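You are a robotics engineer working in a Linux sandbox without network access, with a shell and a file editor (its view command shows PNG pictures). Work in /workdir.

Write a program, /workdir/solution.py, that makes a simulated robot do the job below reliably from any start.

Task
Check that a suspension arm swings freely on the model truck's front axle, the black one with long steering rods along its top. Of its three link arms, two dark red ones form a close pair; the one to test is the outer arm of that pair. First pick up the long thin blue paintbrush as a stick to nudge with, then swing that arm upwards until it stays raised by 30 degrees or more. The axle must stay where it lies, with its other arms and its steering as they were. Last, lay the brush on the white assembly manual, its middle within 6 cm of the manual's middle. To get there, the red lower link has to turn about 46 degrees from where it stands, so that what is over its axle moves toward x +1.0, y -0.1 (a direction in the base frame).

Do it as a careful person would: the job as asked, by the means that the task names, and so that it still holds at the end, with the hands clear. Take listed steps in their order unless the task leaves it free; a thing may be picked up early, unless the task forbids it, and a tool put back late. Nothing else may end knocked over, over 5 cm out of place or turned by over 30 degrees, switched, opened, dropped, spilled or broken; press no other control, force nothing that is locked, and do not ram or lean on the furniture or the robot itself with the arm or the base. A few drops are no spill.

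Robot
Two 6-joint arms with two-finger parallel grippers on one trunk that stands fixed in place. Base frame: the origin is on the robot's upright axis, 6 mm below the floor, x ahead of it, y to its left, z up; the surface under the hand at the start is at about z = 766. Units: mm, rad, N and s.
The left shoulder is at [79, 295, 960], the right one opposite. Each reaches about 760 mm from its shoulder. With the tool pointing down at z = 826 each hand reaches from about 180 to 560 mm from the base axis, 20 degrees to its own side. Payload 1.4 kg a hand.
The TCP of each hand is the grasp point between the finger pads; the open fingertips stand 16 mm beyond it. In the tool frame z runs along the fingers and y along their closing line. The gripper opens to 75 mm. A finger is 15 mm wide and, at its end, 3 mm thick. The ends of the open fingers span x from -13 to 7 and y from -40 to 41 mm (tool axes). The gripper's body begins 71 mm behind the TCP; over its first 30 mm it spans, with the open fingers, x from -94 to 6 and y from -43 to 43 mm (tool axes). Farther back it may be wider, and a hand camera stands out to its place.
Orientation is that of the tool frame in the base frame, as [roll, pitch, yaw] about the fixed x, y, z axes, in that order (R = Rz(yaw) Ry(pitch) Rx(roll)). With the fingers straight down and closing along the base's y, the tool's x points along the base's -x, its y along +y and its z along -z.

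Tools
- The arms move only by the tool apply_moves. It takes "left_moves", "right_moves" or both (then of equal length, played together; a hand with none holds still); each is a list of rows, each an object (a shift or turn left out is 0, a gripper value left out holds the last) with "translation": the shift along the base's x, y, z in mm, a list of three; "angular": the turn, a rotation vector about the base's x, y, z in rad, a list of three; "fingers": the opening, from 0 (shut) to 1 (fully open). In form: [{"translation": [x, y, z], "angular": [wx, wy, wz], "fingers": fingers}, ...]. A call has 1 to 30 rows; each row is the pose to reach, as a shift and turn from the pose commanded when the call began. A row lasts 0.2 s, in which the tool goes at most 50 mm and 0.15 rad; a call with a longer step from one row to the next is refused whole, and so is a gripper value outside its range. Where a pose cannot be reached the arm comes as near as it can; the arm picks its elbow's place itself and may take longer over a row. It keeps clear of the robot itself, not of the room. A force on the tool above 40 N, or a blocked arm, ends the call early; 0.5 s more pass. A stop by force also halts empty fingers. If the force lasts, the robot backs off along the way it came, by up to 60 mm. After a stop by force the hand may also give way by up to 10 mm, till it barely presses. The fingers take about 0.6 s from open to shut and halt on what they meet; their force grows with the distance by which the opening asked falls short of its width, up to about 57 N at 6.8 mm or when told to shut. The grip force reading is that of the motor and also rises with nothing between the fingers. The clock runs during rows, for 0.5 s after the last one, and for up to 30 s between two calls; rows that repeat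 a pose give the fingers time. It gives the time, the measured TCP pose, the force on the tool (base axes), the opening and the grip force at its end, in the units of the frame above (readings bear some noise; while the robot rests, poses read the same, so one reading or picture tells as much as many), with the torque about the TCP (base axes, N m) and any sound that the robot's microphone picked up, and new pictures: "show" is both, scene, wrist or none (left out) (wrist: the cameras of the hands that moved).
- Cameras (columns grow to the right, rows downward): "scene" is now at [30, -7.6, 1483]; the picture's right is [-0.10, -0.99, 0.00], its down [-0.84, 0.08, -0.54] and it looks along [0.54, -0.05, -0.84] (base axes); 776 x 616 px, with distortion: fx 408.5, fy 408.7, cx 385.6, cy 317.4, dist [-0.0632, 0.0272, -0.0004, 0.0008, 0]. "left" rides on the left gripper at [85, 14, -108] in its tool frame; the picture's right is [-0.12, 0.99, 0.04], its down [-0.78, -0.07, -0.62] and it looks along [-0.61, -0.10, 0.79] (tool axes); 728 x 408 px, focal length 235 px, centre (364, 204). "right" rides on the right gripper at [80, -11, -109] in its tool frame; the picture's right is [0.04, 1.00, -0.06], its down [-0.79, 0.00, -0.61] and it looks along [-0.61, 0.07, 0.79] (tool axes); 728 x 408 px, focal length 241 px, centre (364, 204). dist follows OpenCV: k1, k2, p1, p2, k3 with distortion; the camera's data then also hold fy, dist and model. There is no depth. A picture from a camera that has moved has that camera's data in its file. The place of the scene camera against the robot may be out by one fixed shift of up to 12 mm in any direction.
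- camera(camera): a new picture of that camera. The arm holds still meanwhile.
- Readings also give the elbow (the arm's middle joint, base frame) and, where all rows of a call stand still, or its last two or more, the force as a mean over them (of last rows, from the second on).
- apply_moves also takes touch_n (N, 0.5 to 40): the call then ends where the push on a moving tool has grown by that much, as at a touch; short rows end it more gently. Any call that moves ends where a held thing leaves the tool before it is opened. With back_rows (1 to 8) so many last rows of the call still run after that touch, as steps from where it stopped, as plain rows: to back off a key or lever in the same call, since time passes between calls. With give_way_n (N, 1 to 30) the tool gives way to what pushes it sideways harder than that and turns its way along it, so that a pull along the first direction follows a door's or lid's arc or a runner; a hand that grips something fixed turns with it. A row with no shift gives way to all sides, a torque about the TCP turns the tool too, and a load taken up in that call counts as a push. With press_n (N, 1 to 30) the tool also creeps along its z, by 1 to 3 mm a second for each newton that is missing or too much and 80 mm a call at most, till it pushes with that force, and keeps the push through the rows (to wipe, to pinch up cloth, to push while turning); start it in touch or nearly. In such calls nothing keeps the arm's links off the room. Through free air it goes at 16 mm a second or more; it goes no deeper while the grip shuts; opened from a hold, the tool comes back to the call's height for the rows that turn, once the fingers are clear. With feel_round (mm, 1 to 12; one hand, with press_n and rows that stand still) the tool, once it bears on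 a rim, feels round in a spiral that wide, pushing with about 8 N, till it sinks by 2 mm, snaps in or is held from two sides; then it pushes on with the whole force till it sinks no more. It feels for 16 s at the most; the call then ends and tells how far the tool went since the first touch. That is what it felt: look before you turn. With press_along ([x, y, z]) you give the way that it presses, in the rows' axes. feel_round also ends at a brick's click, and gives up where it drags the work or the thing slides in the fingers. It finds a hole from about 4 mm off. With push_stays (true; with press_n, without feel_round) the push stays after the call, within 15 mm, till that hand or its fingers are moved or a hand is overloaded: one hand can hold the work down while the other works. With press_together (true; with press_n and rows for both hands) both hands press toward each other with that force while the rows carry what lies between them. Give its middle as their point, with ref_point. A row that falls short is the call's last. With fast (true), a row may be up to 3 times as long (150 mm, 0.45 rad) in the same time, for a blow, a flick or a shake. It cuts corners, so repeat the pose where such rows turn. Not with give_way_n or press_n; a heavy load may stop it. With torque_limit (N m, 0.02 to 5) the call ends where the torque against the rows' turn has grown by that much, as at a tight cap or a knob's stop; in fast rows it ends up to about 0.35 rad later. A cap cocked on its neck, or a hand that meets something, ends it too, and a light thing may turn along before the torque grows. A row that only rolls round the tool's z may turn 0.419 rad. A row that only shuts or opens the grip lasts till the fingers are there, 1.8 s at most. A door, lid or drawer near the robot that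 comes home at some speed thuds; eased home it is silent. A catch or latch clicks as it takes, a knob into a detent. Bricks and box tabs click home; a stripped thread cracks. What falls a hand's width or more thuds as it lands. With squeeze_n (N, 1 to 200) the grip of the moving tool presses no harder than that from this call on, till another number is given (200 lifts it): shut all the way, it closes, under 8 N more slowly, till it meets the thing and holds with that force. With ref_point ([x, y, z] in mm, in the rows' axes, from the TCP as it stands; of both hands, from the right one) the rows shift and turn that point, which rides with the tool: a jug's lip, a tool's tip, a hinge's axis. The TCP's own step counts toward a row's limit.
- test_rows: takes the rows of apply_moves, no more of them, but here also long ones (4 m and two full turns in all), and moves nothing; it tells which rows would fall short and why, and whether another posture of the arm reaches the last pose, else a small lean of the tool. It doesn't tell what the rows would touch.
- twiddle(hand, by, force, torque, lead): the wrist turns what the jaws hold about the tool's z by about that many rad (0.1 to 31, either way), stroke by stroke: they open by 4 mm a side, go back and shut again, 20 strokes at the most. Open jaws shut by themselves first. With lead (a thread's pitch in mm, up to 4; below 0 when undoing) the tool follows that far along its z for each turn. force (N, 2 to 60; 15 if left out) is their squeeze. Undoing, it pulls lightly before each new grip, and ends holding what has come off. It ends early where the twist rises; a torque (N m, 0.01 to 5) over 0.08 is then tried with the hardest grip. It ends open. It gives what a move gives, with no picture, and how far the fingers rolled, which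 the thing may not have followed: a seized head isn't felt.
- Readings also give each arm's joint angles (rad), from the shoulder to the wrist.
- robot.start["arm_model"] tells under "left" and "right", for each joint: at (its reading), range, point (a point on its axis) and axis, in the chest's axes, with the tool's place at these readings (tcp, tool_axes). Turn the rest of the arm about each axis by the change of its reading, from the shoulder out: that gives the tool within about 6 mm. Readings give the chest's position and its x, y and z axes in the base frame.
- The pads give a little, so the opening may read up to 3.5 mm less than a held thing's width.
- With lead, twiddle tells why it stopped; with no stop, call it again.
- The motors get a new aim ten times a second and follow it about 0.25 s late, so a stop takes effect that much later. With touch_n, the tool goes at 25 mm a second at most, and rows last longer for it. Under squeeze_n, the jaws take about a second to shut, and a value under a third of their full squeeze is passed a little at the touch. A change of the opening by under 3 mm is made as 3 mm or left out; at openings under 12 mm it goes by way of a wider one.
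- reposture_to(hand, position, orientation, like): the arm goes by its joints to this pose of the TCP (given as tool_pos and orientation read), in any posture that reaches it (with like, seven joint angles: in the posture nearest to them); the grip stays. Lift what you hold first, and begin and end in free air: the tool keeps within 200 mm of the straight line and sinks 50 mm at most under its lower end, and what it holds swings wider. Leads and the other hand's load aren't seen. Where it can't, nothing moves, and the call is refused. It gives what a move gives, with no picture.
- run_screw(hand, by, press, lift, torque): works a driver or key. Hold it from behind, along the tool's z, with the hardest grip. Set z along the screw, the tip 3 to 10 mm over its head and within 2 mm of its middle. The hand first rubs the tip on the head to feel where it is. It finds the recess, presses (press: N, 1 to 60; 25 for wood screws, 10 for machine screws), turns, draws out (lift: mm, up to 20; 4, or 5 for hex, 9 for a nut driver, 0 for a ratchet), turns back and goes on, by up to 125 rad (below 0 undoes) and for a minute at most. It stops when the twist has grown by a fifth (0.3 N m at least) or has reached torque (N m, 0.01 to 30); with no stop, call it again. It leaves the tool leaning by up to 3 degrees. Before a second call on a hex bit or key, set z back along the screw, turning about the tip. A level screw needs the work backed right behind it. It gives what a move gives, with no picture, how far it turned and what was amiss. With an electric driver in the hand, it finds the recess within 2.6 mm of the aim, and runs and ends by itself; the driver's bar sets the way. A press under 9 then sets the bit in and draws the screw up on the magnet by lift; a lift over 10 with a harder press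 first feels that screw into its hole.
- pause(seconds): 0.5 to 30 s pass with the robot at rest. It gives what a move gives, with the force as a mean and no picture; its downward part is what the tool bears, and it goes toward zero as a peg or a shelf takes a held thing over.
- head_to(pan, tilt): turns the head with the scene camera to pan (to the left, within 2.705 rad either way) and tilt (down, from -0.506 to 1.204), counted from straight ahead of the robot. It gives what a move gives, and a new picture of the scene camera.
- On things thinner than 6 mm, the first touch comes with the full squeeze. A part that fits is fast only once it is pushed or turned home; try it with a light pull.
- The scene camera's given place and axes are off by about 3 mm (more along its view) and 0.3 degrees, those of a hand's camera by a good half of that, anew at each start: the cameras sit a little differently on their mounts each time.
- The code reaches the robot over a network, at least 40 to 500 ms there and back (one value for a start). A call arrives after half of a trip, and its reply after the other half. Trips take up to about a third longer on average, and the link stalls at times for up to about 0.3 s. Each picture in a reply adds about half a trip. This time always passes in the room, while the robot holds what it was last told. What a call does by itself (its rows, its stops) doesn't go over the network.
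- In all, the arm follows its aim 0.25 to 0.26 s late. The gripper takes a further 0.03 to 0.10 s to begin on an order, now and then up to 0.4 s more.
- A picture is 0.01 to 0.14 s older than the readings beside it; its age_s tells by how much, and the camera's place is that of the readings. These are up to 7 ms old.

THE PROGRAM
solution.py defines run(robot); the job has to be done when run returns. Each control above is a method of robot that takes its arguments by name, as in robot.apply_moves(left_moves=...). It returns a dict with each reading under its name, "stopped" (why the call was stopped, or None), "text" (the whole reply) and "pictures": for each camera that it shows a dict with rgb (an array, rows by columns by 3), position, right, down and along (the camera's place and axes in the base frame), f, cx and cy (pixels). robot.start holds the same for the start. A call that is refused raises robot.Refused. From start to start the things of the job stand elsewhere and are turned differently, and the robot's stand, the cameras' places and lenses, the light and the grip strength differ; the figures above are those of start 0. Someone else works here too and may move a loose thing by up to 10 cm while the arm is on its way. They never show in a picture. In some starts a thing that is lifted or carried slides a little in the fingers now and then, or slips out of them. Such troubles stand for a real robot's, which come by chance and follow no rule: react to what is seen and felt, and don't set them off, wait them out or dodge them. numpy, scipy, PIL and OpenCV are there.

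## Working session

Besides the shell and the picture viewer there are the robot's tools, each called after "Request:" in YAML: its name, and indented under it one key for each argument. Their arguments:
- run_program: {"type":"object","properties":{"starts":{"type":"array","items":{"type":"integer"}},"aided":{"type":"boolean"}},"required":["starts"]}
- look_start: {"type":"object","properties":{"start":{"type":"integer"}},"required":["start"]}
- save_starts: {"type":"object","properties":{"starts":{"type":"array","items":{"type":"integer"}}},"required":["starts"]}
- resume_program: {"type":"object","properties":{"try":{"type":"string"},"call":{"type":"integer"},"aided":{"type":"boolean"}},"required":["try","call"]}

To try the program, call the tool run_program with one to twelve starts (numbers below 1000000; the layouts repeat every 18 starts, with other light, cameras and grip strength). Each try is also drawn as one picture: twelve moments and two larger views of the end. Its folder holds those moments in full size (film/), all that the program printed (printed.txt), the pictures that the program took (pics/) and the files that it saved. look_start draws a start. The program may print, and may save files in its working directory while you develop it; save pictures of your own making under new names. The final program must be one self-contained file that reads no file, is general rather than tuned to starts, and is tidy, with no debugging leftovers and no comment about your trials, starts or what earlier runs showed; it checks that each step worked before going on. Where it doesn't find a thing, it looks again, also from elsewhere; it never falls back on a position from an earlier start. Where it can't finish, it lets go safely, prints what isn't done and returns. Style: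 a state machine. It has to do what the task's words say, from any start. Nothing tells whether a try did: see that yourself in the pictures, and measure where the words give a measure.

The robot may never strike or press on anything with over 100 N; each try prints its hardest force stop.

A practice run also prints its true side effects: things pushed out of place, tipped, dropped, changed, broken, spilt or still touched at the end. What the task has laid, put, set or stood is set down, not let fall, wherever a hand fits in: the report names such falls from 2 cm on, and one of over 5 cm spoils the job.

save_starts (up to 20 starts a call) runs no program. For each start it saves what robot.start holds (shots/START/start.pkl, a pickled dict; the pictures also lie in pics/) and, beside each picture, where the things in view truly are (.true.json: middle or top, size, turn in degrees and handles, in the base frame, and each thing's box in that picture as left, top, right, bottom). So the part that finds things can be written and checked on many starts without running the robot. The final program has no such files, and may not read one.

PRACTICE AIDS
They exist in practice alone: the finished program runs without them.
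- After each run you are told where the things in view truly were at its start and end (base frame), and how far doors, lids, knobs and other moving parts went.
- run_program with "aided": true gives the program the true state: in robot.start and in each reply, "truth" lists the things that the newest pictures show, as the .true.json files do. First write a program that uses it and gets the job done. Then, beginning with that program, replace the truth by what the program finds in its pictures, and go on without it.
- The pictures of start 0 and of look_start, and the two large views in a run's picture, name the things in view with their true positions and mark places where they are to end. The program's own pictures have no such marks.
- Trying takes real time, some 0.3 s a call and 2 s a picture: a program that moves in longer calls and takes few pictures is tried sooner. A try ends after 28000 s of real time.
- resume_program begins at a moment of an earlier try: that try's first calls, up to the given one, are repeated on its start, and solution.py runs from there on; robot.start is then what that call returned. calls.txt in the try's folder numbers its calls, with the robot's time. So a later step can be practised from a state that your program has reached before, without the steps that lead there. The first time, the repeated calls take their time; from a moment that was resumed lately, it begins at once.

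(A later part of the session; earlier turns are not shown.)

Request:
run_program:
  starts: [1009,1010,1011,1012,1013,1014,1015,1016,1017]

```text
start 1009: the program ran to its end; ended at 183 s after 93 calls; force stops 0; side effects: none; picture: runs/024_start1009/film.png
truly, at the start (base frame, mm): grease brush middle [280.0, -164.0, 764.0], turned -98.0 degrees; red lower link middle [474.0, 226.0, 768.0], turned to -0.8 degrees (shut 0.0, open 53.0); assembly manual middle [418.0, -287.0, 762.0], turned 175.0 degrees; red upper link middle [475.0, 200.0, 777.0], turned to -0.6 degrees (shut 0.0, open 55.0); front lower link middle [474.0, 164.0, 774.0], turned to -0.6 degrees (shut 0.0, open 45.0); drag link middle [540.0, 157.0, 809.0], turned to 0.4 degrees (shut 0.0, open -70.0); tie rod middle [545.0, 176.0, 804.0], turned to -0.0 degrees (shut 0.0, open 33.0); front axle middle [533.0, 178.0, 777.0], turned 85.0 degrees; right steering knuckle middle [546.0, 263.0, 780.0], turned to 0.0 degrees (shut 0.0, open 32.0); right front stub shaft middle [547.0, 280.0, 776.0], turned to 0.0 degrees (shut 0.0, open 360.0); left steering knuckle middle [530.0, 92.0, 780.0], turned to 0.0 degrees (shut 0.0, open 32.0); servo lead middle [513.0, 11.0, 764.0]; link bracket middle [472.0, -25.0, 764.0], turned -65.0 degrees; manual page middle [418.0, -287.0, 765.0], its own corners [[538.0, -159.0, 766.0], [324.0, -139.0, 765.0], [298.0, -416.0, 765.0], [512.0, -436.0, 766.0]], 100% lying open; tool case lid middle [528.0, 455.0, 764.0], turned to 0.2 degrees (shut 0.0, open 100.0); tool case middle [528.0, 458.0, 768.0], turned -73.0 degrees
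truly, at the end (base frame, mm): grease brush middle [408.0, -298.0, 770.0], turned -96.0 degrees; red lower link middle [491.0, 224.0, 805.0], turned to 47.1 degrees (shut 0.0, open 53.0); assembly manual middle [431.0, -291.0, 762.0], turned 172.0 degrees; steering wheel middle [356.0, -708.0, 906.0], turned to -0.0 degrees (shut 0.0, open 35.0); receiver switch middle [364.0, -648.0, 785.0], turned to -24.0 degrees (shut -24.0, open 24.0); receiver box middle [382.0, -625.0, 785.0], turned -83.0 degrees; servo horn middle [502.0, -535.0, 802.0], turned to 25.0 degrees (shut 0.0, open 90.0); radio switch middle [406.0, -730.0, 945.0], turned to -24.0 degrees (shut -24.0, open 24.0); bind button middle [396.0, -651.0, 778.0], slid to -0.0 (shut 0.0, open 2.0); spare servo middle [493.0, -536.0, 779.0], turned -34.0 degrees; manual page middle [431.0, -291.0, 765.0], its own corners [[558.0, -169.0, 766.0], [346.0, -137.0, 765.0], [305.0, -412.0, 765.0], [517.0, -444.0, 766.0]], 100% lying open; upper case spine middle [510.0, 518.0, 767.0], turned to 0.2 degrees (shut 0.0, open 100.0); radio transmitter middle [390.0, -746.0, 867.0], turned -170.0 degrees; bit handle middle [523.0, 490.0, 775.0], turned 107.0 degrees; tool case middle [528.0, 458.0, 768.0], turned -73.0 degrees; tool case lid middle [528.0, 455.0, 764.0], turned to 0.2 degrees (shut 0.0, open 100.0)
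truly, parts that move: red lower link turns from 0 (shut) to 53 (open) degrees: -0.8 at the start, -0.8 to 47.1 on the way, 47.1 at the end; red upper link turns from 0 (shut) to 55 (open) degrees: -0.6 at the start, -0.9 to -0.6 on the way, -0.9 at the end; front lower link turns from 0 (shut) to 45 (open) degrees: -0.6 at the start, -1 to -0.6 on the way, -1 at the end; drag link turns from 0 (shut) to -70 (open) degrees: 0.4 at the start, 0.4 to 0.7 on the way, 0.7 at the end; tie rod turns from 0 (shut) to 33 (open) degrees: -0 at the start, -0.1 to -0 on the way, -0.1 at the end; right steering knuckle turns from 0 (shut) to 32 (open) degrees: 0 at the start, 0 to 0.1 on the way, 0.1 at the end; right front stub shaft turns from 0 (shut) to 360 (open) degrees: 0 at the start, 0 to 0 on the way, 0 at the end; left steering knuckle turns from 0 (shut) to 32 (open) degrees: 0 at the start, 0 to 0.1 on the way, 0.1 at the end
Done: the arm stays raised by 47 degrees, and the brush lies 24 mm from the manual's middle.

start 1010: the program ran to its end; ended at 188 s after 103 calls; force stops 0; side effects: none; picture: runs/024_start1010/film.png
truly, at the start (base frame, mm): grease brush middle [254.0, 111.0, 762.0], turned -111.0 degrees; red lower link middle [424.0, 327.0, 765.0], turned to -0.8 degrees (shut 0.0, open 53.0); assembly manual middle [464.0, -162.0, 760.0], turned 1.0 degrees; link bracket middle [453.0, 56.0, 762.0], turned -60.0 degrees; red upper link middle [430.0, 302.0, 775.0], turned to -0.6 degrees (shut 0.0, open 55.0); front lower link middle [436.0, 266.0, 772.0], turned to -0.6 degrees (shut 0.0, open 45.0); drag link middle [502.0, 272.0, 806.0], turned to 0.4 degrees (shut 0.0, open -70.0); loop strap length middle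 [530.0, 79.0, 814.0], turned to -0.0 degrees (shut 0.0, open 75.0); loop strap length middle [527.0, 85.0, 808.0], turned to -0.0 degrees (shut 0.0, open 75.0); servo lead middle [472.0, 133.0, 762.0]; tie rod middle [504.0, 291.0, 801.0], turned to -0.0 degrees (shut 0.0, open 33.0); loop strap length middle [525.0, 87.0, 800.0], turned to -0.1 degrees (shut 0.0, open 75.0); loop strap length middle [523.0, 87.0, 789.0], turned to -0.1 degrees (shut 0.0, open 75.0); front axle middle [491.0, 292.0, 775.0], turned 96.0 degrees; loop strap length middle [523.0, 87.0, 777.0], turned to -0.0 degrees (shut 0.0, open 75.0); manual page middle [464.0, -162.0, 763.0], its own corners [[359.0, -302.0, 764.0], [574.0, -299.0, 763.0], [569.0, -21.0, 763.0], [354.0, -24.0, 764.0]], 100% lying open
truly, at the end (base frame, mm): grease brush middle [451.0, -165.0, 767.0], turned -90.0 degrees; red lower link middle [441.0, 329.0, 802.0], turned to 45.9 degrees (shut 0.0, open 53.0); assembly manual middle [464.0, -162.0, 760.0], turned 1.0 degrees; bit handle middle [413.0, 491.0, 773.0], turned 104.0 degrees; upper case spine middle [401.0, 520.0, 764.0], turned to 0.2 degrees (shut 0.0, open 100.0); tool case middle [416.0, 458.0, 766.0], turned -76.0 degrees; tool case lid middle [416.0, 456.0, 762.0], turned to 0.2 degrees (shut 0.0, open 100.0); hex bit middle [440.0, 470.0, 769.0], turned 104.0 degrees; hex bit middle [441.0, 460.0, 769.0], turned 104.0 degrees; hex bit middle [445.0, 449.0, 769.0], turned 104.0 degrees; hex bit middle [446.0, 438.0, 769.0], turned 104.0 degrees; hex bit middle [449.0, 428.0, 769.0], turned 104.0 degrees; hex bit middle [453.0, 417.0, 769.0], turned 104.0 degrees; radio switch middle [534.0, -602.0, 943.0], turned to -24.0 degrees (shut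 -24.0, open 24.0); right front stub shaft middle [485.0, 394.0, 774.0], turned to 0.0 degrees (shut 0.0, open 360.0); red upper link middle [430.0, 302.0, 775.0], turned to -0.8 degrees (shut 0.0, open 55.0)
truly, parts that move: red lower link turns from 0 (shut) to 53 (open) degrees: -0.8 at the start, -0.8 to 45.9 on the way, 45.9 at the end; red upper link turns from 0 (shut) to 55 (open) degrees: -0.6 at the start, -0.8 to -0.6 on the way, -0.8 at the end; front lower link turns from 0 (shut) to 45 (open) degrees: -0.6 at the start, -0.8 to -0.6 on the way, -0.8 at the end; drag link turns from 0 (shut) to -70 (open) degrees: 0.4 at the start, 0.4 to 0.5 on the way, 0.5 at the end; loop strap length turns from 0 (shut) to 75 (open) degrees: -0 at the start, -0 to -0 on the way, -0 at the end; loop strap length turns from 0 (shut) to 75 (open) degrees: -0 at the start, -0 to -0 on the way, -0 at the end; tie rod turns from 0 (shut) to 33 (open) degrees: -0 at the start, -0 to -0 on the way, -0 at the end; loop strap length turns from 0 (shut) to 75 (open) degrees: -0.1 at the start, -0.1 to -0.1 on the way, -0.1 at the end
pick_up: the hand's camera does not find the brush
Done: the arm stays raised by 46 degrees, and the brush lies 15 mm from the manual's middle.

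start 1011: the program ran to its end; ended at 444 s after 156 calls; force stops 0; side effects: none; picture: runs/024_start1011/film.png
truly, at the start (base frame, mm): grease brush middle [226.0, 38.0, 767.0], turned 84.0 degrees; red lower link middle [461.0, 348.0, 770.0], turned to -0.8 degrees (shut 0.0, open 53.0); assembly manual middle [537.0, -153.0, 765.0], turned -172.0 degrees; red upper link middle [465.0, 323.0, 779.0], turned to -0.6 degrees (shut 0.0, open 55.0); front lower link middle [467.0, 287.0, 777.0], turned to -0.6 degrees (shut 0.0, open 45.0); drag link middle [533.0, 287.0, 811.0], turned to 0.4 degrees (shut 0.0, open -70.0); tie rod middle [537.0, 306.0, 806.0], turned to -0.0 degrees (shut 0.0, open 33.0); front axle middle [525.0, 307.0, 780.0], turned 91.0 degrees; right steering knuckle middle [529.0, 393.0, 783.0], turned to 0.0 degrees (shut 0.0, open 32.0); servo plug middle [451.0, 201.0, 766.0], turned -3.0 degrees; right front stub shaft middle [527.0, 409.0, 779.0], turned to 0.0 degrees (shut 0.0, open 360.0); link bracket middle [447.0, 56.0, 767.0], turned -49.0 degrees; left steering knuckle middle [531.0, 221.0, 783.0], turned to 0.0 degrees (shut 0.0, open 32.0); left front stub shaft middle [530.0, 205.0, 779.0], turned to 0.0 degrees (shut 0.0, open 360.0); servo lead middle [455.0, 144.0, 766.0]; loop strap length middle [514.0, 92.0, 818.0], turned to -0.0 degrees (shut 0.0, open 75.0)
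truly, at the end (base frame, mm): grease brush middle [174.0, 77.0, 766.0], turned 90.0 degrees; red lower link middle [461.0, 348.0, 770.0], turned to -0.8 degrees (shut 0.0, open 53.0); assembly manual middle [537.0, -153.0, 765.0], turned -172.0 degrees; steering wheel middle [488.0, -615.0, 909.0], turned to -0.0 degrees (shut 0.0, open 35.0); radio switch middle [522.0, -571.0, 948.0], turned to -24.0 degrees (shut -24.0, open 24.0); bind button middle [492.0, -462.0, 780.0], slid to -0.0 (shut 0.0, open 2.0); receiver box middle [488.0, -433.0, 788.0], turned -105.0 degrees; red upper link middle [465.0, 323.0, 779.0], turned to -0.6 degrees (shut 0.0, open 55.0); radio transmitter middle [533.0, -591.0, 869.0], turned -94.0 degrees; right steering knuckle middle [529.0, 393.0, 783.0], turned to 0.0 degrees (shut 0.0, open 32.0); front lower link middle [467.0, 287.0, 777.0], turned to -0.6 degrees (shut 0.0, open 45.0); tool case middle [554.0, 502.0, 772.0], turned -79.0 degrees; tool case lid middle [553.0, 499.0, 767.0], turned to 0.2 degrees (shut 0.0, open 100.0); bit handle middle [552.0, 539.0, 780.0], turned 101.0 degrees; upper case spine middle [541.0, 572.0, 770.0], turned to 0.2 degrees (shut 0.0, open 100.0); tie rod middle [537.0, 306.0, 806.0], turned to -0.0 degrees (shut 0.0, open 33.0)
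truly, parts that move: red lower link turns from 0 (shut) to 53 (open) degrees: -0.8 at the start, -0.8 to -0.8 on the way, -0.8 at the end; red upper link turns from 0 (shut) to 55 (open) degrees: -0.6 at the start, -0.6 to -0.6 on the way, -0.6 at the end; front lower link turns from 0 (shut) to 45 (open) degrees: -0.6 at the start, -0.6 to -0.6 on the way, -0.6 at the end; drag link turns from 0 (shut) to -70 (open) degrees: 0.4 at the start, 0.4 to 0.4 on the way, 0.4 at the end; tie rod turns from 0 (shut) to 33 (open) degrees: -0 at the start, -0 to -0 on the way, -0 at the end; right steering knuckle turns from 0 (shut) to 32 (open) degrees: 0 at the start, 0 to 0 on the way, 0 at the end; right front stub shaft turns from 0 (shut) to 360 (open) degrees: 0 at the start, 0 to 0 on the way, 0 at the end; left steering knuckle turns from 0 (shut) to 32 (open) degrees: 0 at the start, 0 to 0 on the way, 0 at the end
pick_up: the left arm was stopped: out of reach
pick_up: the left arm was stopped: out of reach
pick_up: the right arm was stopped: out of reach
pick_up: the left arm was stopped: out of reach
pick_up: the left arm was stopped: out of reach
pick_up: the right arm was stopped: out of reach
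pick_up: the left arm was stopped: out of reach
pick_up: the left arm was stopped: out of reach
pick_up: the right arm was stopped: out of reach
pick_up: the left arm was stopped: out of reach
pick_up: the right arm was stopped: out of reach
pick_up: the left arm was stopped: out of reach
pick_up: the left arm was stopped: out of reach
pick_up: the right arm was stopped: out of reach
Not done: the outer red arm is not raised by 30 degrees.
Not done: the brush does not lie on the manual.

start 1012: the program ran to its end; ended at 191 s after 93 calls; force stops 0; side effects: none; picture: runs/024_start1012/film.png
truly, at the start (base frame, mm): grease brush middle [369.0, 27.0, 763.0], turned 116.0 degrees; red lower link middle [494.0, 192.0, 766.0], turned to -0.8 degrees (shut 0.0, open 53.0); assembly manual middle [472.0, -293.0, 761.0], turned 95.0 degrees; red upper link middle [495.0, 167.0, 776.0], turned to -0.6 degrees (shut 0.0, open 55.0); front lower link middle [493.0, 130.0, 773.0], turned to -0.6 degrees (shut 0.0, open 45.0); link bracket middle [472.0, -57.0, 763.0], turned -12.0 degrees; drag link middle [559.0, 123.0, 807.0], turned to 0.4 degrees (shut 0.0, open -70.0); tie rod middle [565.0, 141.0, 802.0], turned to -0.0 degrees (shut 0.0, open 33.0); loop strap length middle [546.0, -72.0, 815.0], turned to -0.0 degrees (shut 0.0, open 75.0); loop strap length middle [545.0, -66.0, 809.0], turned to -0.0 degrees (shut 0.0, open 75.0); servo lead middle [499.0, -8.0, 763.0]; loop strap length middle [543.0, -64.0, 801.0], turned to -0.1 degrees (shut 0.0, open 75.0); front axle middle [553.0, 144.0, 776.0], turned 84.0 degrees; loop strap length middle [541.0, -63.0, 790.0], turned to -0.1 degrees (shut 0.0, open 75.0); servo plug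 middle [499.0, 54.0, 762.0], turned 126.0 degrees; right steering knuckle middle [567.0, 229.0, 779.0], turned to 0.0 degrees (shut 0.0, open 32.0)
truly, at the end (base frame, mm): grease brush middle [468.0, -283.0, 769.0], turned -173.0 degrees; red lower link middle [508.0, 190.0, 801.0], turned to 41.8 degrees (shut 0.0, open 53.0); assembly manual middle [472.0, -293.0, 761.0], turned 95.0 degrees; radio switch middle [416.0, -755.0, 944.0], turned to -24.0 degrees (shut -24.0, open 24.0); upper case spine middle [517.0, 405.0, 766.0], turned to 0.2 degrees (shut 0.0, open 100.0); steering wheel middle [366.0, -779.0, 905.0], turned to -0.0 degrees (shut 0.0, open 35.0); manual page middle [472.0, -293.0, 764.0], its own corners [[620.0, -387.0, 765.0], [600.0, -173.0, 764.0], [323.0, -199.0, 764.0], [343.0, -413.0, 765.0]], 100% lying open; bit handle middle [542.0, 381.0, 776.0], turned 128.0 degrees; servo horn middle [579.0, -542.0, 801.0], turned to 25.0 degrees (shut 0.0, open 90.0); receiver box middle [490.0, -666.0, 784.0], turned -125.0 degrees; radio transmitter middle [417.0, -778.0, 866.0], turned -121.0 degrees; spare servo middle [570.0, -541.0, 777.0], turned -42.0 degrees; throttle trigger middle [404.0, -799.0, 860.0], turned to -0.0 degrees (shut 0.0, open 22.0); tool case middle [560.0, 349.0, 768.0], turned -52.0 degrees; tool case lid middle [561.0, 346.0, 764.0], turned to 0.2 degrees (shut 0.0, open 100.0); hex bit middle [578.0, 372.0, 772.0], turned 128.0 degrees
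truly, parts that move: red lower link turns from 0 (shut) to 53 (open) degrees: -0.8 at the start, -0.8 to 41.8 on the way, 41.8 at the end; red upper link turns from 0 (shut) to 55 (open) degrees: -0.6 at the start, -0.9 to -0.6 on the way, -0.9 at the end; front lower link turns from 0 (shut) to 45 (open) degrees: -0.6 at the start, -0.9 to -0.6 on the way, -0.9 at the end; drag link turns from 0 (shut) to -70 (open) degrees: 0.4 at the start, 0.4 to 0.6 on the way, 0.6 at the end; tie rod turns from 0 (shut) to 33 (open) degrees: -0 at the start, -0.1 to -0 on the way, -0.1 at the end; loop strap length turns from 0 (shut) to 75 (open) degrees: -0 at the start, -0 to -0 on the way, -0 at the end; loop strap length turns from 0 (shut) to 75 (open) degrees: -0 at the start, -0 to -0 on the way, -0 at the end; loop strap length turns from 0 (shut) to 75 (open) degrees: -0.1 at the start, -0.1 to -0.1 on the way, -0.1 at the end
Done: the arm stays raised by 43 degrees, and the brush lies 6 mm from the manual's middle.

start 1013: the program ran to its end; ended at 151 s after 86 calls; force stops 0; side effects: none; picture: runs/024_start1013/film.png
truly, at the start (base frame, mm): grease brush middle [259.0, -84.0, 760.0], turned -127.0 degrees; red lower link middle [505.0, 258.0, 763.0], turned to -0.8 degrees (shut 0.0, open 53.0); assembly manual middle [534.0, -255.0, 758.0], turned 85.0 degrees; red upper link middle [506.0, 232.0, 773.0], turned to -0.6 degrees (shut 0.0, open 55.0); front lower link middle [503.0, 196.0, 770.0], turned to -0.6 degrees (shut 0.0, open 45.0); drag link middle [569.0, 187.0, 804.0], turned to 0.4 degrees (shut 0.0, open -70.0); tie rod middle [575.0, 205.0, 799.0], turned to -0.0 degrees (shut 0.0, open 33.0); link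 bracket middle [467.0, -27.0, 760.0], turned -35.0 degrees; front axle middle [563.0, 208.0, 773.0], turned 83.0 degrees; loop strap middle [519.0, -47.0, 801.0], turned to -0.0 degrees (shut 0.0, open 75.0); loop strap length middle [525.0, -37.0, 808.0], turned to -0.0 degrees (shut 0.0, open 75.0); loop strap length middle [530.0, -28.0, 812.0], turned to -0.0 degrees (shut 0.0, open 75.0); left steering knuckle middle [558.0, 122.0, 776.0], turned to 0.0 degrees (shut 0.0, open 32.0); loop strap length middle [533.0, -21.0, 812.0], turned to -0.0 degrees (shut 0.0, open 75.0); right steering knuckle middle [578.0, 293.0, 776.0], turned to 0.0 degrees (shut 0.0, open 32.0); loop strap length middle [535.0, -15.0, 807.0], turned to -0.0 degrees (shut 0.0, open 75.0)
truly, at the end (base frame, mm): grease brush middle [543.0, -250.0, 766.0], turned 179.0 degrees; red lower link middle [521.0, 256.0, 799.0], turned to 44.4 degrees (shut 0.0, open 53.0); assembly manual middle [534.0, -255.0, 758.0], turned 85.0 degrees; radio switch middle [344.0, -675.0, 941.0], turned to -24.0 degrees (shut -24.0, open 24.0); steering wheel middle [316.0, -723.0, 902.0], turned to -0.0 degrees (shut 0.0, open 35.0); radio transmitter middle [357.0, -693.0, 863.0], turned -87.0 degrees; receiver box middle [441.0, -535.0, 781.0], turned -110.0 degrees; bind button middle [441.0, -565.0, 773.0], slid to -0.0 (shut 0.0, open 2.0); upper case spine middle [568.0, 559.0, 763.0], turned to 0.1 degrees (shut 0.0, open 100.0); bit handle middle [583.0, 530.0, 772.0], turned 108.0 degrees; servo horn middle [610.0, -487.0, 798.0], turned to 25.0 degrees (shut 0.0, open 90.0); tool case middle [589.0, 496.0, 765.0], turned -72.0 degrees; tool case lid middle [589.0, 493.0, 760.0], turned to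 0.2 degrees (shut 0.0, open 100.0); spare servo middle [602.0, -483.0, 774.0], turned -65.0 degrees; pack lead middle [553.0, -626.0, 759.0]; teal pack's plug middle [573.0, -587.0, 759.0], turned -174.0 degrees
truly, parts that move: red lower link turns from 0 (shut) to 53 (open) degrees: -0.8 at the start, -0.8 to 44.4 on the way, 44.4 at the end; red upper link turns from 0 (shut) to 55 (open) degrees: -0.6 at the start, -0.9 to -0.6 on the way, -0.9 at the end; front lower link turns from 0 (shut) to 45 (open) degrees: -0.6 at the start, -0.9 to -0.6 on the way, -0.9 at the end; drag link turns from 0 (shut) to -70 (open) degrees: 0.4 at the start, 0.4 to 0.6 on the way, 0.6 at the end; tie rod turns from 0 (shut) to 33 (open) degrees: -0 at the start, -0.1 to -0 on the way, -0.1 at the end; loop strap turns from 0 (shut) to 75 (open) degrees: -0 at the start, -0 to -0 on the way, -0 at the end; loop strap length turns from 0 (shut) to 75 (open) degrees: -0 at the start, -0 to -0 on the way, -0 at the end; loop strap length turns from 0 (shut) to 75 (open) degrees: -0 at the start, -0 to -0 on the way, -0 at the end
Done: the arm stays raised by 42 degrees, and the brush lies 12 mm from the manual's middle.

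start 1014: the program ran to its end; ended at 148 s after 77 calls; force stops 0; side effects: none; picture: runs/024_start1014/film.png
truly, at the start (base frame, mm): grease brush middle [351.0, 73.0, 760.0], turned 26.0 degrees; red lower link middle [446.0, 369.0, 764.0], turned to -0.8 degrees (shut 0.0, open 53.0); assembly manual middle [582.0, -114.0, 758.0], turned -175.0 degrees; red upper link middle [453.0, 345.0, 773.0], turned to -0.6 degrees (shut 0.0, open 55.0); front lower link middle [459.0, 309.0, 770.0], turned to -0.6 degrees (shut 0.0, open 45.0); drag link middle [525.0, 316.0, 805.0], turned to 0.4 degrees (shut 0.0, open -70.0); tie rod middle [526.0, 335.0, 800.0], turned to -0.0 degrees (shut 0.0, open 33.0); steering wheel middle [489.0, -591.0, 903.0], turned to -0.0 degrees (shut 0.0, open 35.0); front axle middle [514.0, 335.0, 774.0], turned 97.0 degrees; servo plug middle [493.0, 234.0, 760.0], turned -9.0 degrees; right steering knuckle middle [509.0, 421.0, 777.0], turned to 0.0 degrees (shut 0.0, open 32.0); left steering knuckle middle [529.0, 250.0, 777.0], turned to 0.0 degrees (shut 0.0, open 32.0); left front stub shaft middle [530.0, 233.0, 773.0], turned to 0.0 degrees (shut 0.0, open 360.0); servo lead middle [497.0, 176.0, 760.0]; radio switch middle [544.0, -589.0, 942.0], turned to -24.0 degrees (shut -24.0, open 24.0); receiver box middle [555.0, -470.0, 782.0], turned -44.0 degrees
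truly, at the end (base frame, mm): grease brush middle [584.0, -104.0, 766.0], turned -65.0 degrees; red lower link middle [462.0, 371.0, 800.0], turned to 45.1 degrees (shut 0.0, open 53.0); assembly manual middle [582.0, -114.0, 758.0], turned -175.0 degrees; steering wheel middle [489.0, -591.0, 903.0], turned to -0.0 degrees (shut 0.0, open 35.0); red upper link middle [453.0, 344.0, 773.0], turned to -0.8 degrees (shut 0.0, open 55.0); right front stub shaft middle [506.0, 437.0, 773.0], turned to 0.0 degrees (shut 0.0, open 360.0); right steering knuckle middle [509.0, 421.0, 777.0], turned to 0.1 degrees (shut 0.0, open 32.0); front lower link middle [459.0, 308.0, 770.0], turned to -0.8 degrees (shut 0.0, open 45.0); radio transmitter middle [536.0, -610.0, 863.0], turned -144.0 degrees; tool case middle [497.0, 602.0, 765.0], turned -94.0 degrees; tool case lid middle [496.0, 600.0, 761.0], turned to 0.2 degrees (shut 0.0, open 100.0); hex bit middle [521.0, 549.0, 769.0], turned 86.0 degrees; hex bit middle [521.0, 560.0, 769.0], turned 86.0 degrees; tie rod middle [526.0, 335.0, 800.0], turned to -0.1 degrees (shut 0.0, open 33.0); front pinion shaft middle [495.0, 332.0, 762.0], turned to 0.0 degrees (shut 0.0, open 360.0); hex bit middle [520.0, 572.0, 769.0], turned 86.0 degrees
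truly, parts that move: red lower link turns from 0 (shut) to 53 (open) degrees: -0.8 at the start, -0.8 to 45.1 on the way, 45.1 at the end; red upper link turns from 0 (shut) to 55 (open) degrees: -0.6 at the start, -0.8 to -0.6 on the way, -0.8 at the end; front lower link turns from 0 (shut) to 45 (open) degrees: -0.6 at the start, -0.8 to -0.6 on the way, -0.8 at the end; drag link turns from 0 (shut) to -70 (open) degrees: 0.4 at the start, 0.4 to 0.6 on the way, 0.6 at the end; tie rod turns from 0 (shut) to 33 (open) degrees: -0 at the start, -0.1 to -0 on the way, -0.1 at the end; steering wheel turns from 0 (shut) to 35 (open) degrees: -0 at the start, -0 to -0 on the way, -0 at the end; right steering knuckle turns from 0 (shut) to 32 (open) degrees: 0 at the start, 0 to 0.1 on the way, 0.1 at the end; left steering knuckle turns from 0 (shut) to 32 (open) degrees: 0 at the start, 0 to 0.1 on the way, 0.1 at the end
Done: the arm stays raised by 45 degrees, and the brush lies 10 mm from the manual's middle.

start 1015: the program ran to its end; ended at 191 s after 98 calls; force stops 0; side effects: none; picture: runs/024_start1015/film.png
truly, at the start (base frame, mm): grease brush middle [183.0, 44.0, 757.0], turned 113.0 degrees; red lower link middle [493.0, 282.0, 760.0], turned to -0.8 degrees (shut 0.0, open 53.0); assembly manual middle [537.0, -230.0, 755.0], turned 86.0 degrees; red upper link middle [495.0, 257.0, 769.0], turned to -0.6 degrees (shut 0.0, open 55.0); loop strap middle [526.0, 31.0, 798.0], turned to -0.0 degrees (shut 0.0, open 75.0); link bracket middle [502.0, -51.0, 757.0], turned -29.0 degrees; front lower link middle [493.0, 220.0, 767.0], turned to -0.7 degrees (shut 0.0, open 45.0); loop strap length middle [532.0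, 41.0, 805.0], turned to -0.0 degrees (shut 0.0, open 75.0); hex bit middle [472.0, 383.0, 765.0], turned 23.0 degrees; hook strap middle [563.0, 8.0, 830.0], turned to -0.0 degrees (shut 0.0, open 75.0); hex bit middle [483.0, 388.0, 765.0], turned 23.0 degrees; hook strap length middle [560.0, 13.0, 815.0], turned to -0.0 degrees (shut 0.0, open 75.0); hook strap length middle [556.0, 20.0, 798.0], turned to -0.0 degrees (shut 0.0, open 75.0); hex bit middle [493.0, 394.0, 765.0], turned 23.0 degrees; drag link middle [559.0, 214.0, 801.0], turned to 0.4 degrees (shut 0.0, open -70.0); hook strap length middle [554.0, 24.0, 784.0], turned to -0.0 degrees (shut 0.0, open 75.0)
truly, at the end (base frame, mm): grease brush middle [548.0, -235.0, 762.0], turned 159.0 degrees; red lower link middle [507.0, 281.0, 795.0], turned to 42.2 degrees (shut 0.0, open 53.0); assembly manual middle [537.0, -230.0, 755.0], turned 86.0 degrees; steering wheel middle [402.0, -675.0, 899.0], turned to -0.0 degrees (shut 0.0, open 35.0); bind button middle [462.0, -556.0, 770.0], slid to -0.0 (shut 0.0, open 2.0); hex bit middle [472.0, 383.0, 765.0], turned 23.0 degrees; receiver box middle [473.0, -529.0, 778.0], turned -134.0 degrees; hex bit middle [483.0, 388.0, 765.0], turned 23.0 degrees; hex bit middle [493.0, 394.0, 765.0], turned 23.0 degrees; servo horn middle [520.0, -411.0, 795.0], turned to 25.0 degrees (shut 0.0, open 90.0); radio transmitter middle [444.0, -703.0, 859.0], turned -156.0 degrees; tool case middle [509.0, 429.0, 762.0], turned -157.0 degrees; tool case lid middle [506.0, 428.0, 757.0], turned to 0.2 degrees (shut 0.0, open 100.0); hex bit middle [505.0, 397.0, 765.0], turned 23.0 degrees; spare servo middle [511.0, -410.0, 771.0], turned -47.0 degrees; hex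 bit middle [515.0, 402.0, 765.0], turned 23.0 degrees
truly, parts that move: red lower link turns from 0 (shut) to 53 (open) degrees: -0.8 at the start, -0.8 to 42.2 on the way, 42.2 at the end; red upper link turns from 0 (shut) to 55 (open) degrees: -0.6 at the start, -0.9 to -0.6 on the way, -0.9 at the end; loop strap turns from 0 (shut) to 75 (open) degrees: -0 at the start, -0 to -0 on the way, -0 at the end; front lower link turns from 0 (shut) to 45 (open) degrees: -0.7 at the start, -0.9 to -0.7 on the way, -0.9 at the end; loop strap length turns from 0 (shut) to 75 (open) degrees: -0 at the start, -0 to -0 on the way, -0 at the end; hook strap turns from 0 (shut) to 75 (open) degrees: -0 at the start, -0 to -0 on the way, -0 at the end; hook strap length turns from 0 (shut) to 75 (open) degrees: -0 at the start, -0 to -0 on the way, -0 at the end; hook strap length turns from 0 (shut) to 75 (open) degrees: -0 at the start, -0 to -0 on the way, -0 at the end
Done: the arm stays raised by 42 degrees, and the brush lies 16 mm from the manual's middle.

start 1016: the program ran to its end; ended at 317 s after 156 calls; force stops 0; side effects: none; picture: runs/024_start1016/film.png
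truly, at the start (base frame, mm): grease brush middle [284.0, 146.0, 759.0], turned -91.0 degrees; red lower link middle [480.0, 299.0, 762.0], turned to -0.8 degrees (shut 0.0, open 53.0); assembly manual middle [488.0, -201.0, 757.0], turned -107.0 degrees; red upper link middle [483.0, 273.0, 772.0], turned to -0.6 degrees (shut 0.0, open 55.0); front lower link middle [483.0, 237.0, 769.0], turned to -0.6 degrees (shut 0.0, open 45.0); hex bit middle [470.0, 419.0, 767.0], turned 59.0 degrees; hex bit middle [475.0, 429.0, 767.0], turned 59.0 degrees; hex bit middle [480.0, 440.0, 767.0], turned 59.0 degrees; drag link middle [550.0, 234.0, 803.0], turned to 0.4 degrees (shut 0.0, open -70.0); tie rod middle [554.0, 252.0, 798.0], turned to -0.0 degrees (shut 0.0, open 33.0); servo lead middle [534.0, 59.0, 759.0]; link bracket middle [537.0, -40.0, 759.0], turned -51.0 degrees; hex bit middle [488.0, 448.0, 767.0], turned 59.0 degrees; right steering knuckle middle [550.0, 340.0, 775.0], turned to 0.0 degrees (shut 0.0, open 32.0); front axle middle [542.0, 254.0, 772.0], turned 88.0 degrees; tool case middle [473.0, 477.0, 763.0], turned -121.0 degrees
truly, at the end (base frame, mm): grease brush middle [495.0, -192.0, 764.0], turned 165.0 degrees; red lower link middle [495.0, 298.0, 798.0], turned to 44.2 degrees (shut 0.0, open 53.0); assembly manual middle [488.0, -201.0, 757.0], turned -107.0 degrees; steering wheel middle [419.0, -679.0, 901.0], turned to -0.0 degrees (shut 0.0, open 35.0); tool case middle [473.0, 477.0, 763.0], turned -121.0 degrees; tool case lid middle [471.0, 475.0, 759.0], turned to 0.2 degrees (shut 0.0, open 100.0); hex bit middle [470.0, 419.0, 767.0], turned 59.0 degrees; hex bit middle [475.0, 429.0, 767.0], turned 59.0 degrees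; hex bit middle [480.0, 440.0, 767.0], turned 59.0 degrees; hex bit middle [488.0, 448.0, 767.0], turned 59.0 degrees; hex bit middle [493.0, 459.0, 767.0], turned 59.0 degrees; bit handle middle [495.0, 503.0, 770.0], turned 59.0 degrees; hex bit middle [500.0, 468.0, 767.0], turned 59.0 degrees; radio transmitter middle [469.0, -674.0, 862.0], turned -117.0 degrees; receiver box middle [507.0, -482.0, 780.0], turned -88.0 degrees; red upper link middle [483.0, 273.0, 771.0], turned to -1.0 degrees (shut 0.0, open 55.0)
truly, parts that move: red lower link turns from 0 (shut) to 53 (open) degrees: -0.8 at the start, -0.8 to 44.2 on the way, 44.2 at the end; red upper link turns from 0 (shut) to 55 (open) degrees: -0.6 at the start, -1 to -0.6 on the way, -1 at the end; front lower link turns from 0 (shut) to 45 (open) degrees: -0.6 at the start, -1 to -0.6 on the way, -1 at the end; drag link turns from 0 (shut) to -70 (open) degrees: 0.4 at the start, 0.4 to 0.7 on the way, 0.7 at the end; tie rod turns from 0 (shut) to 33 (open) degrees: -0 at the start, -0.1 to -0 on the way, -0.1 at the end; right steering knuckle turns from 0 (shut) to 32 (open) degrees: 0 at the start, 0 to 0.1 on the way, 0.1 at the end; tool case lid turns from 0 (shut) to 100 (open) degrees: 0.2 at the start, 0.2 to 0.2 on the way, 0.2 at the end; upper case spine turns from 0 (shut) to 100 (open) degrees: 0.2 at the start, 0.2 to 0.2 on the way, 0.2 at the end
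raise_link: the link is not where it should be
raise_link: the link is not raised enough
raise_link: the way leads out of the left arm's reach
raise_link: the link is not raised enough
Done: the arm stays raised by 44 degrees, and the brush lies 13 mm from the manual's middle.

start 1017: the program ran to its end; ended at 172 s after 83 calls; force stops 0; side effects: none; picture: runs/024_start1017/film.png
truly, at the start (base frame, mm): grease brush middle [351.0, -34.0, 773.0], turned -99.0 degrees; red lower link middle [492.0, 256.0, 776.0], turned to -0.8 degrees (shut 0.0, open 53.0); assembly manual middle [547.0, -231.0, 771.0], turned -4.0 degrees; link bracket middle [513.0, -8.0, 773.0], turned -102.0 degrees; loop strap length middle [588.0, 15.0, 825.0], turned to -0.0 degrees (shut 0.0, open 75.0); red upper link middle [496.0, 231.0, 786.0], turned to -0.6 degrees (shut 0.0, open 55.0); loop strap length middle [587.0, 21.0, 819.0], turned to -0.0 degrees (shut 0.0, open 75.0); loop strap length middle [585.0, 24.0, 811.0], turned to -0.0 degrees (shut 0.0, open 75.0); front lower link middle [497.0, 194.0, 783.0], turned to -0.7 degrees (shut 0.0, open 45.0); loop strap length middle [584.0, 24.0, 788.0], turned to -0.0 degrees (shut 0.0, open 75.0); manual page middle [547.0, -231.0, 774.0], its own corners [[430.0, -361.0, 775.0], [644.0, -377.0, 774.0], [665.0, -100.0, 774.0], [451.0, -84.0, 775.0]], 100% lying open; servo lead middle [550.0, 81.0, 773.0]; hook strap middle [628.0, -21.0, 846.0], turned to -0.0 degrees (shut 0.0, open 75.0); hook strap length middle [623.0, -17.0, 831.0], turned to -0.0 degrees (shut 0.0, open 75.0); hook strap length middle [617.0, -13.0, 814.0], turned to -0.0 degrees (shut 0.0, open 75.0); hook strap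 length middle [613.0, -10.0, 800.0], turned to -0.0 degrees (shut 0.0, open 75.0)
truly, at the end (base frame, mm): grease brush middle [551.0, -227.0, 779.0], turned -92.0 degrees; red lower link middle [509.0, 256.0, 813.0], turned to 45.6 degrees (shut 0.0, open 53.0); assembly manual middle [547.0, -231.0, 771.0], turned -4.0 degrees; steering wheel middle [405.0, -707.0, 915.0], turned to -0.0 degrees (shut 0.0, open 35.0); radio switch middle [460.0, -701.0, 954.0], turned to -24.0 degrees (shut -24.0, open 24.0); radio transmitter middle [454.0, -723.0, 876.0], turned -140.0 degrees; tool case middle [553.0, 448.0, 778.0], turned -90.0 degrees; tool case lid middle [552.0, 445.0, 773.0], turned to 0.2 degrees (shut 0.0, open 100.0); bit handle middle [558.0, 481.0, 784.0], turned 90.0 degrees; upper case spine middle [553.0, 513.0, 776.0], turned to 0.2 degrees (shut 0.0, open 100.0); hex bit middle [580.0, 454.0, 781.0], turned 90.0 degrees; hex bit middle [579.0, 442.0, 781.0], turned 90.0 degrees; hex bit middle [578.0, 419.0, 781.0], turned 90.0 degrees; hex bit middle [580.0, 431.0, 781.0], turned 90.0 degrees; servo horn middle [606.0, -428.0, 811.0], turned to 25.0 degrees (shut 0.0, open 90.0); hex bit middle [579.0, 408.0, 781.0], turned 90.0 degrees
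truly, parts that move: red lower link turns from 0 (shut) to 53 (open) degrees: -0.8 at the start, -0.8 to 45.6 on the way, 45.6 at the end; loop strap length turns from 0 (shut) to 75 (open) degrees: -0 at the start, -0.1 to -0 on the way, -0.1 at the end; red upper link turns from 0 (shut) to 55 (open) degrees: -0.6 at the start, -1 to -0.6 on the way, -1 at the end; loop strap length turns from 0 (shut) to 75 (open) degrees: -0 at the start, -0.1 to -0 on the way, -0.1 at the end; loop strap length turns from 0 (shut) to 75 (open) degrees: -0 at the start, -0 to -0 on the way, -0 at the end; front lower link turns from 0 (shut) to 45 (open) degrees: -0.7 at the start, -1 to -0.7 on the way, -1 at the end; loop strap length turns from 0 (shut) to 75 (open) degrees: -0 at the start, -0.1 to -0 on the way, -0.1 at the end; hook strap turns from 0 (shut) to 75 (open) degrees: -0 at the start, -0 to -0 on the way, -0 at the end
Done: the arm stays raised by 46 degrees, and the brush lies 10 mm from the manual's middle.
```

View /workdir/runs/024_start1011/film.png

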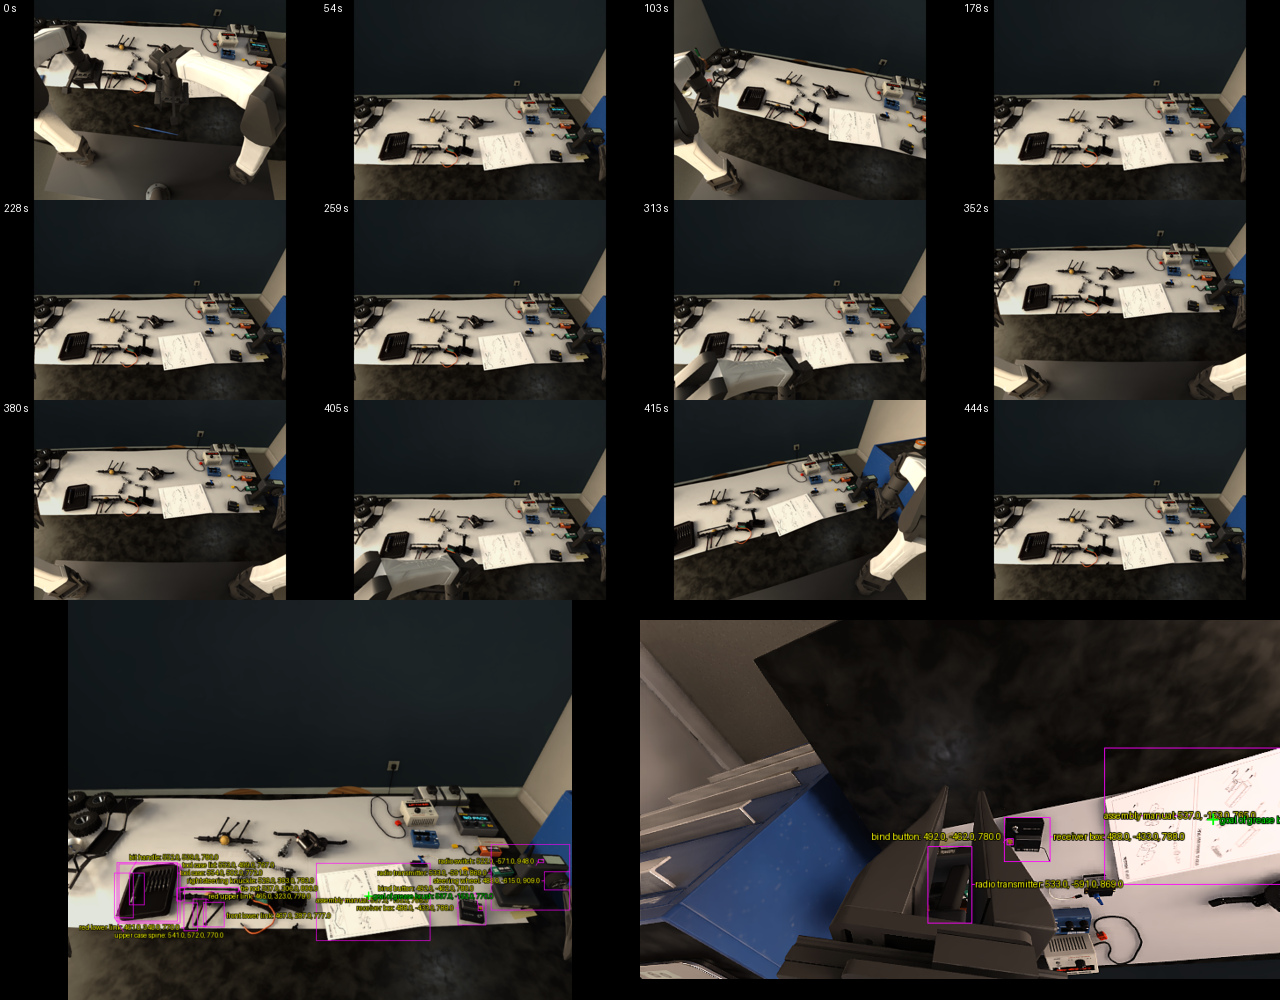

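```bash
cd /workdir && cat runs/024_start1011/calls.txt | cut -c1-220 | head -70; ls runs/024_start1011/pics | head -80; wc -l src/*.py
```

```text
1 2.4 s apply_moves
2 6.8 s apply_moves
3 8.0 s head_to
4 10.9 s apply_moves
5 16.1 s apply_moves
6 16.3 s camera
7 17.8 s apply_moves
8 17.9 s camera
9 24.1 s apply_moves
10 25.9 s apply_moves
11 31.2 s apply_moves
12 36.4 s apply_moves
13 37.5 s head_to
14 39.0 s head_to
15 40.6 s head_to
16 42.1 s head_to
17 43.6 s apply_moves
18 48.8 s apply_moves
19 48.9 s camera
20 54.2 s apply_moves
21 56.7 s apply_moves
22 62.0 s apply_moves
23 67.2 s apply_moves
24 68.5 s head_to
25 69.9 s head_to
26 71.5 s head_to
27 73.0 s head_to
28 74.5 s apply_moves
29 79.7 s apply_moves
30 79.8 s camera
31 85.1 s apply_moves
32 87.8 s apply_moves
33 93.8 s apply_moves
34 99.9 s apply_moves
35 101.2 s head_to
36 102.6 s head_to
37 104.2 s head_to
38 105.6 s head_to
39 107.2 s apply_moves
40 112.4 s apply_moves
41 112.6 s camera
42 117.9 s apply_moves
43 120.4 s apply_moves
44 124.4 s apply_moves
45 128.5 s apply_moves
46 129.8 s head_to
47 131.2 s head_to
48 132.9 s head_to
49 134.3 s head_to
50 135.8 s apply_moves
51 141.0 s apply_moves
52 141.2 s camera
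53 146.5 s apply_moves
54 149.1 s apply_moves
55 154.4 s apply_moves
56 159.6 s apply_moves
57 160.9 s head_to
58 162.3 s head_to
59 164.0 s head_to
60 165.4 s head_to
61 166.9 s apply_moves
62 172.2 s apply_moves
63 172.3 s camera
64 177.6 s apply_moves
65 180.1 s apply_moves
66 186.3 s apply_moves
67 192.9 s apply_moves
68 193.8 s apply_moves
69 195.1 s head_to
70 196.7 s head_to
000_left.json
000_left.png
000_right.json
000_right.png
000_scene.json
000_scene.png
004_scene.json
004_scene.png
008_right.json
008_right.png
010_right.json
010_right.png
018_scene.json
018_scene.png
019_scene.json
019_scene.png
020_scene.json
020_scene.png
021_scene.json
021_scene.png
025_left.json
025_left.png
033_scene.json
033_scene.png
034_scene.json
034_scene.png
035_scene.json
035_scene.png
036_scene.json
036_scene.png
040_left.json
040_left.png
048_scene.json
048_scene.png
049_scene.json
049_scene.png
050_scene.json
050_scene.png
051_scene.json
051_scene.png
055_left.json
055_left.png
062_scene.json
062_scene.png
063_scene.json
063_scene.png
064_scene.json
064_scene.png
065_scene.json
065_scene.png
068_left.json
068_left.png
075_scene.json
075_scene.png
076_scene.json
076_scene.png
077_scene.json
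077_scene.png
078_scene.json
078_scene.png
081_left.json
081_left.png
089_scene.json
089_scene.png
090_scene.json
090_scene.png
091_scene.json
091_scene.png
092_scene.json
092_scene.png
095_left.json
095_left.png
101_scene.json
101_scene.png
102_scene.json
102_scene.png
103_scene.json
103_scene.png
104_scene.json
104_scene.png
  158 src/a_base.py
  135 src/b_brush.py
  201 src/c_axle.py
   41 src/d_manual.py
  209 src/e_arm.py
  249 src/f_nudge.py
  363 src/g_job.py
   49 src/z_debug.py
 1405 total
```

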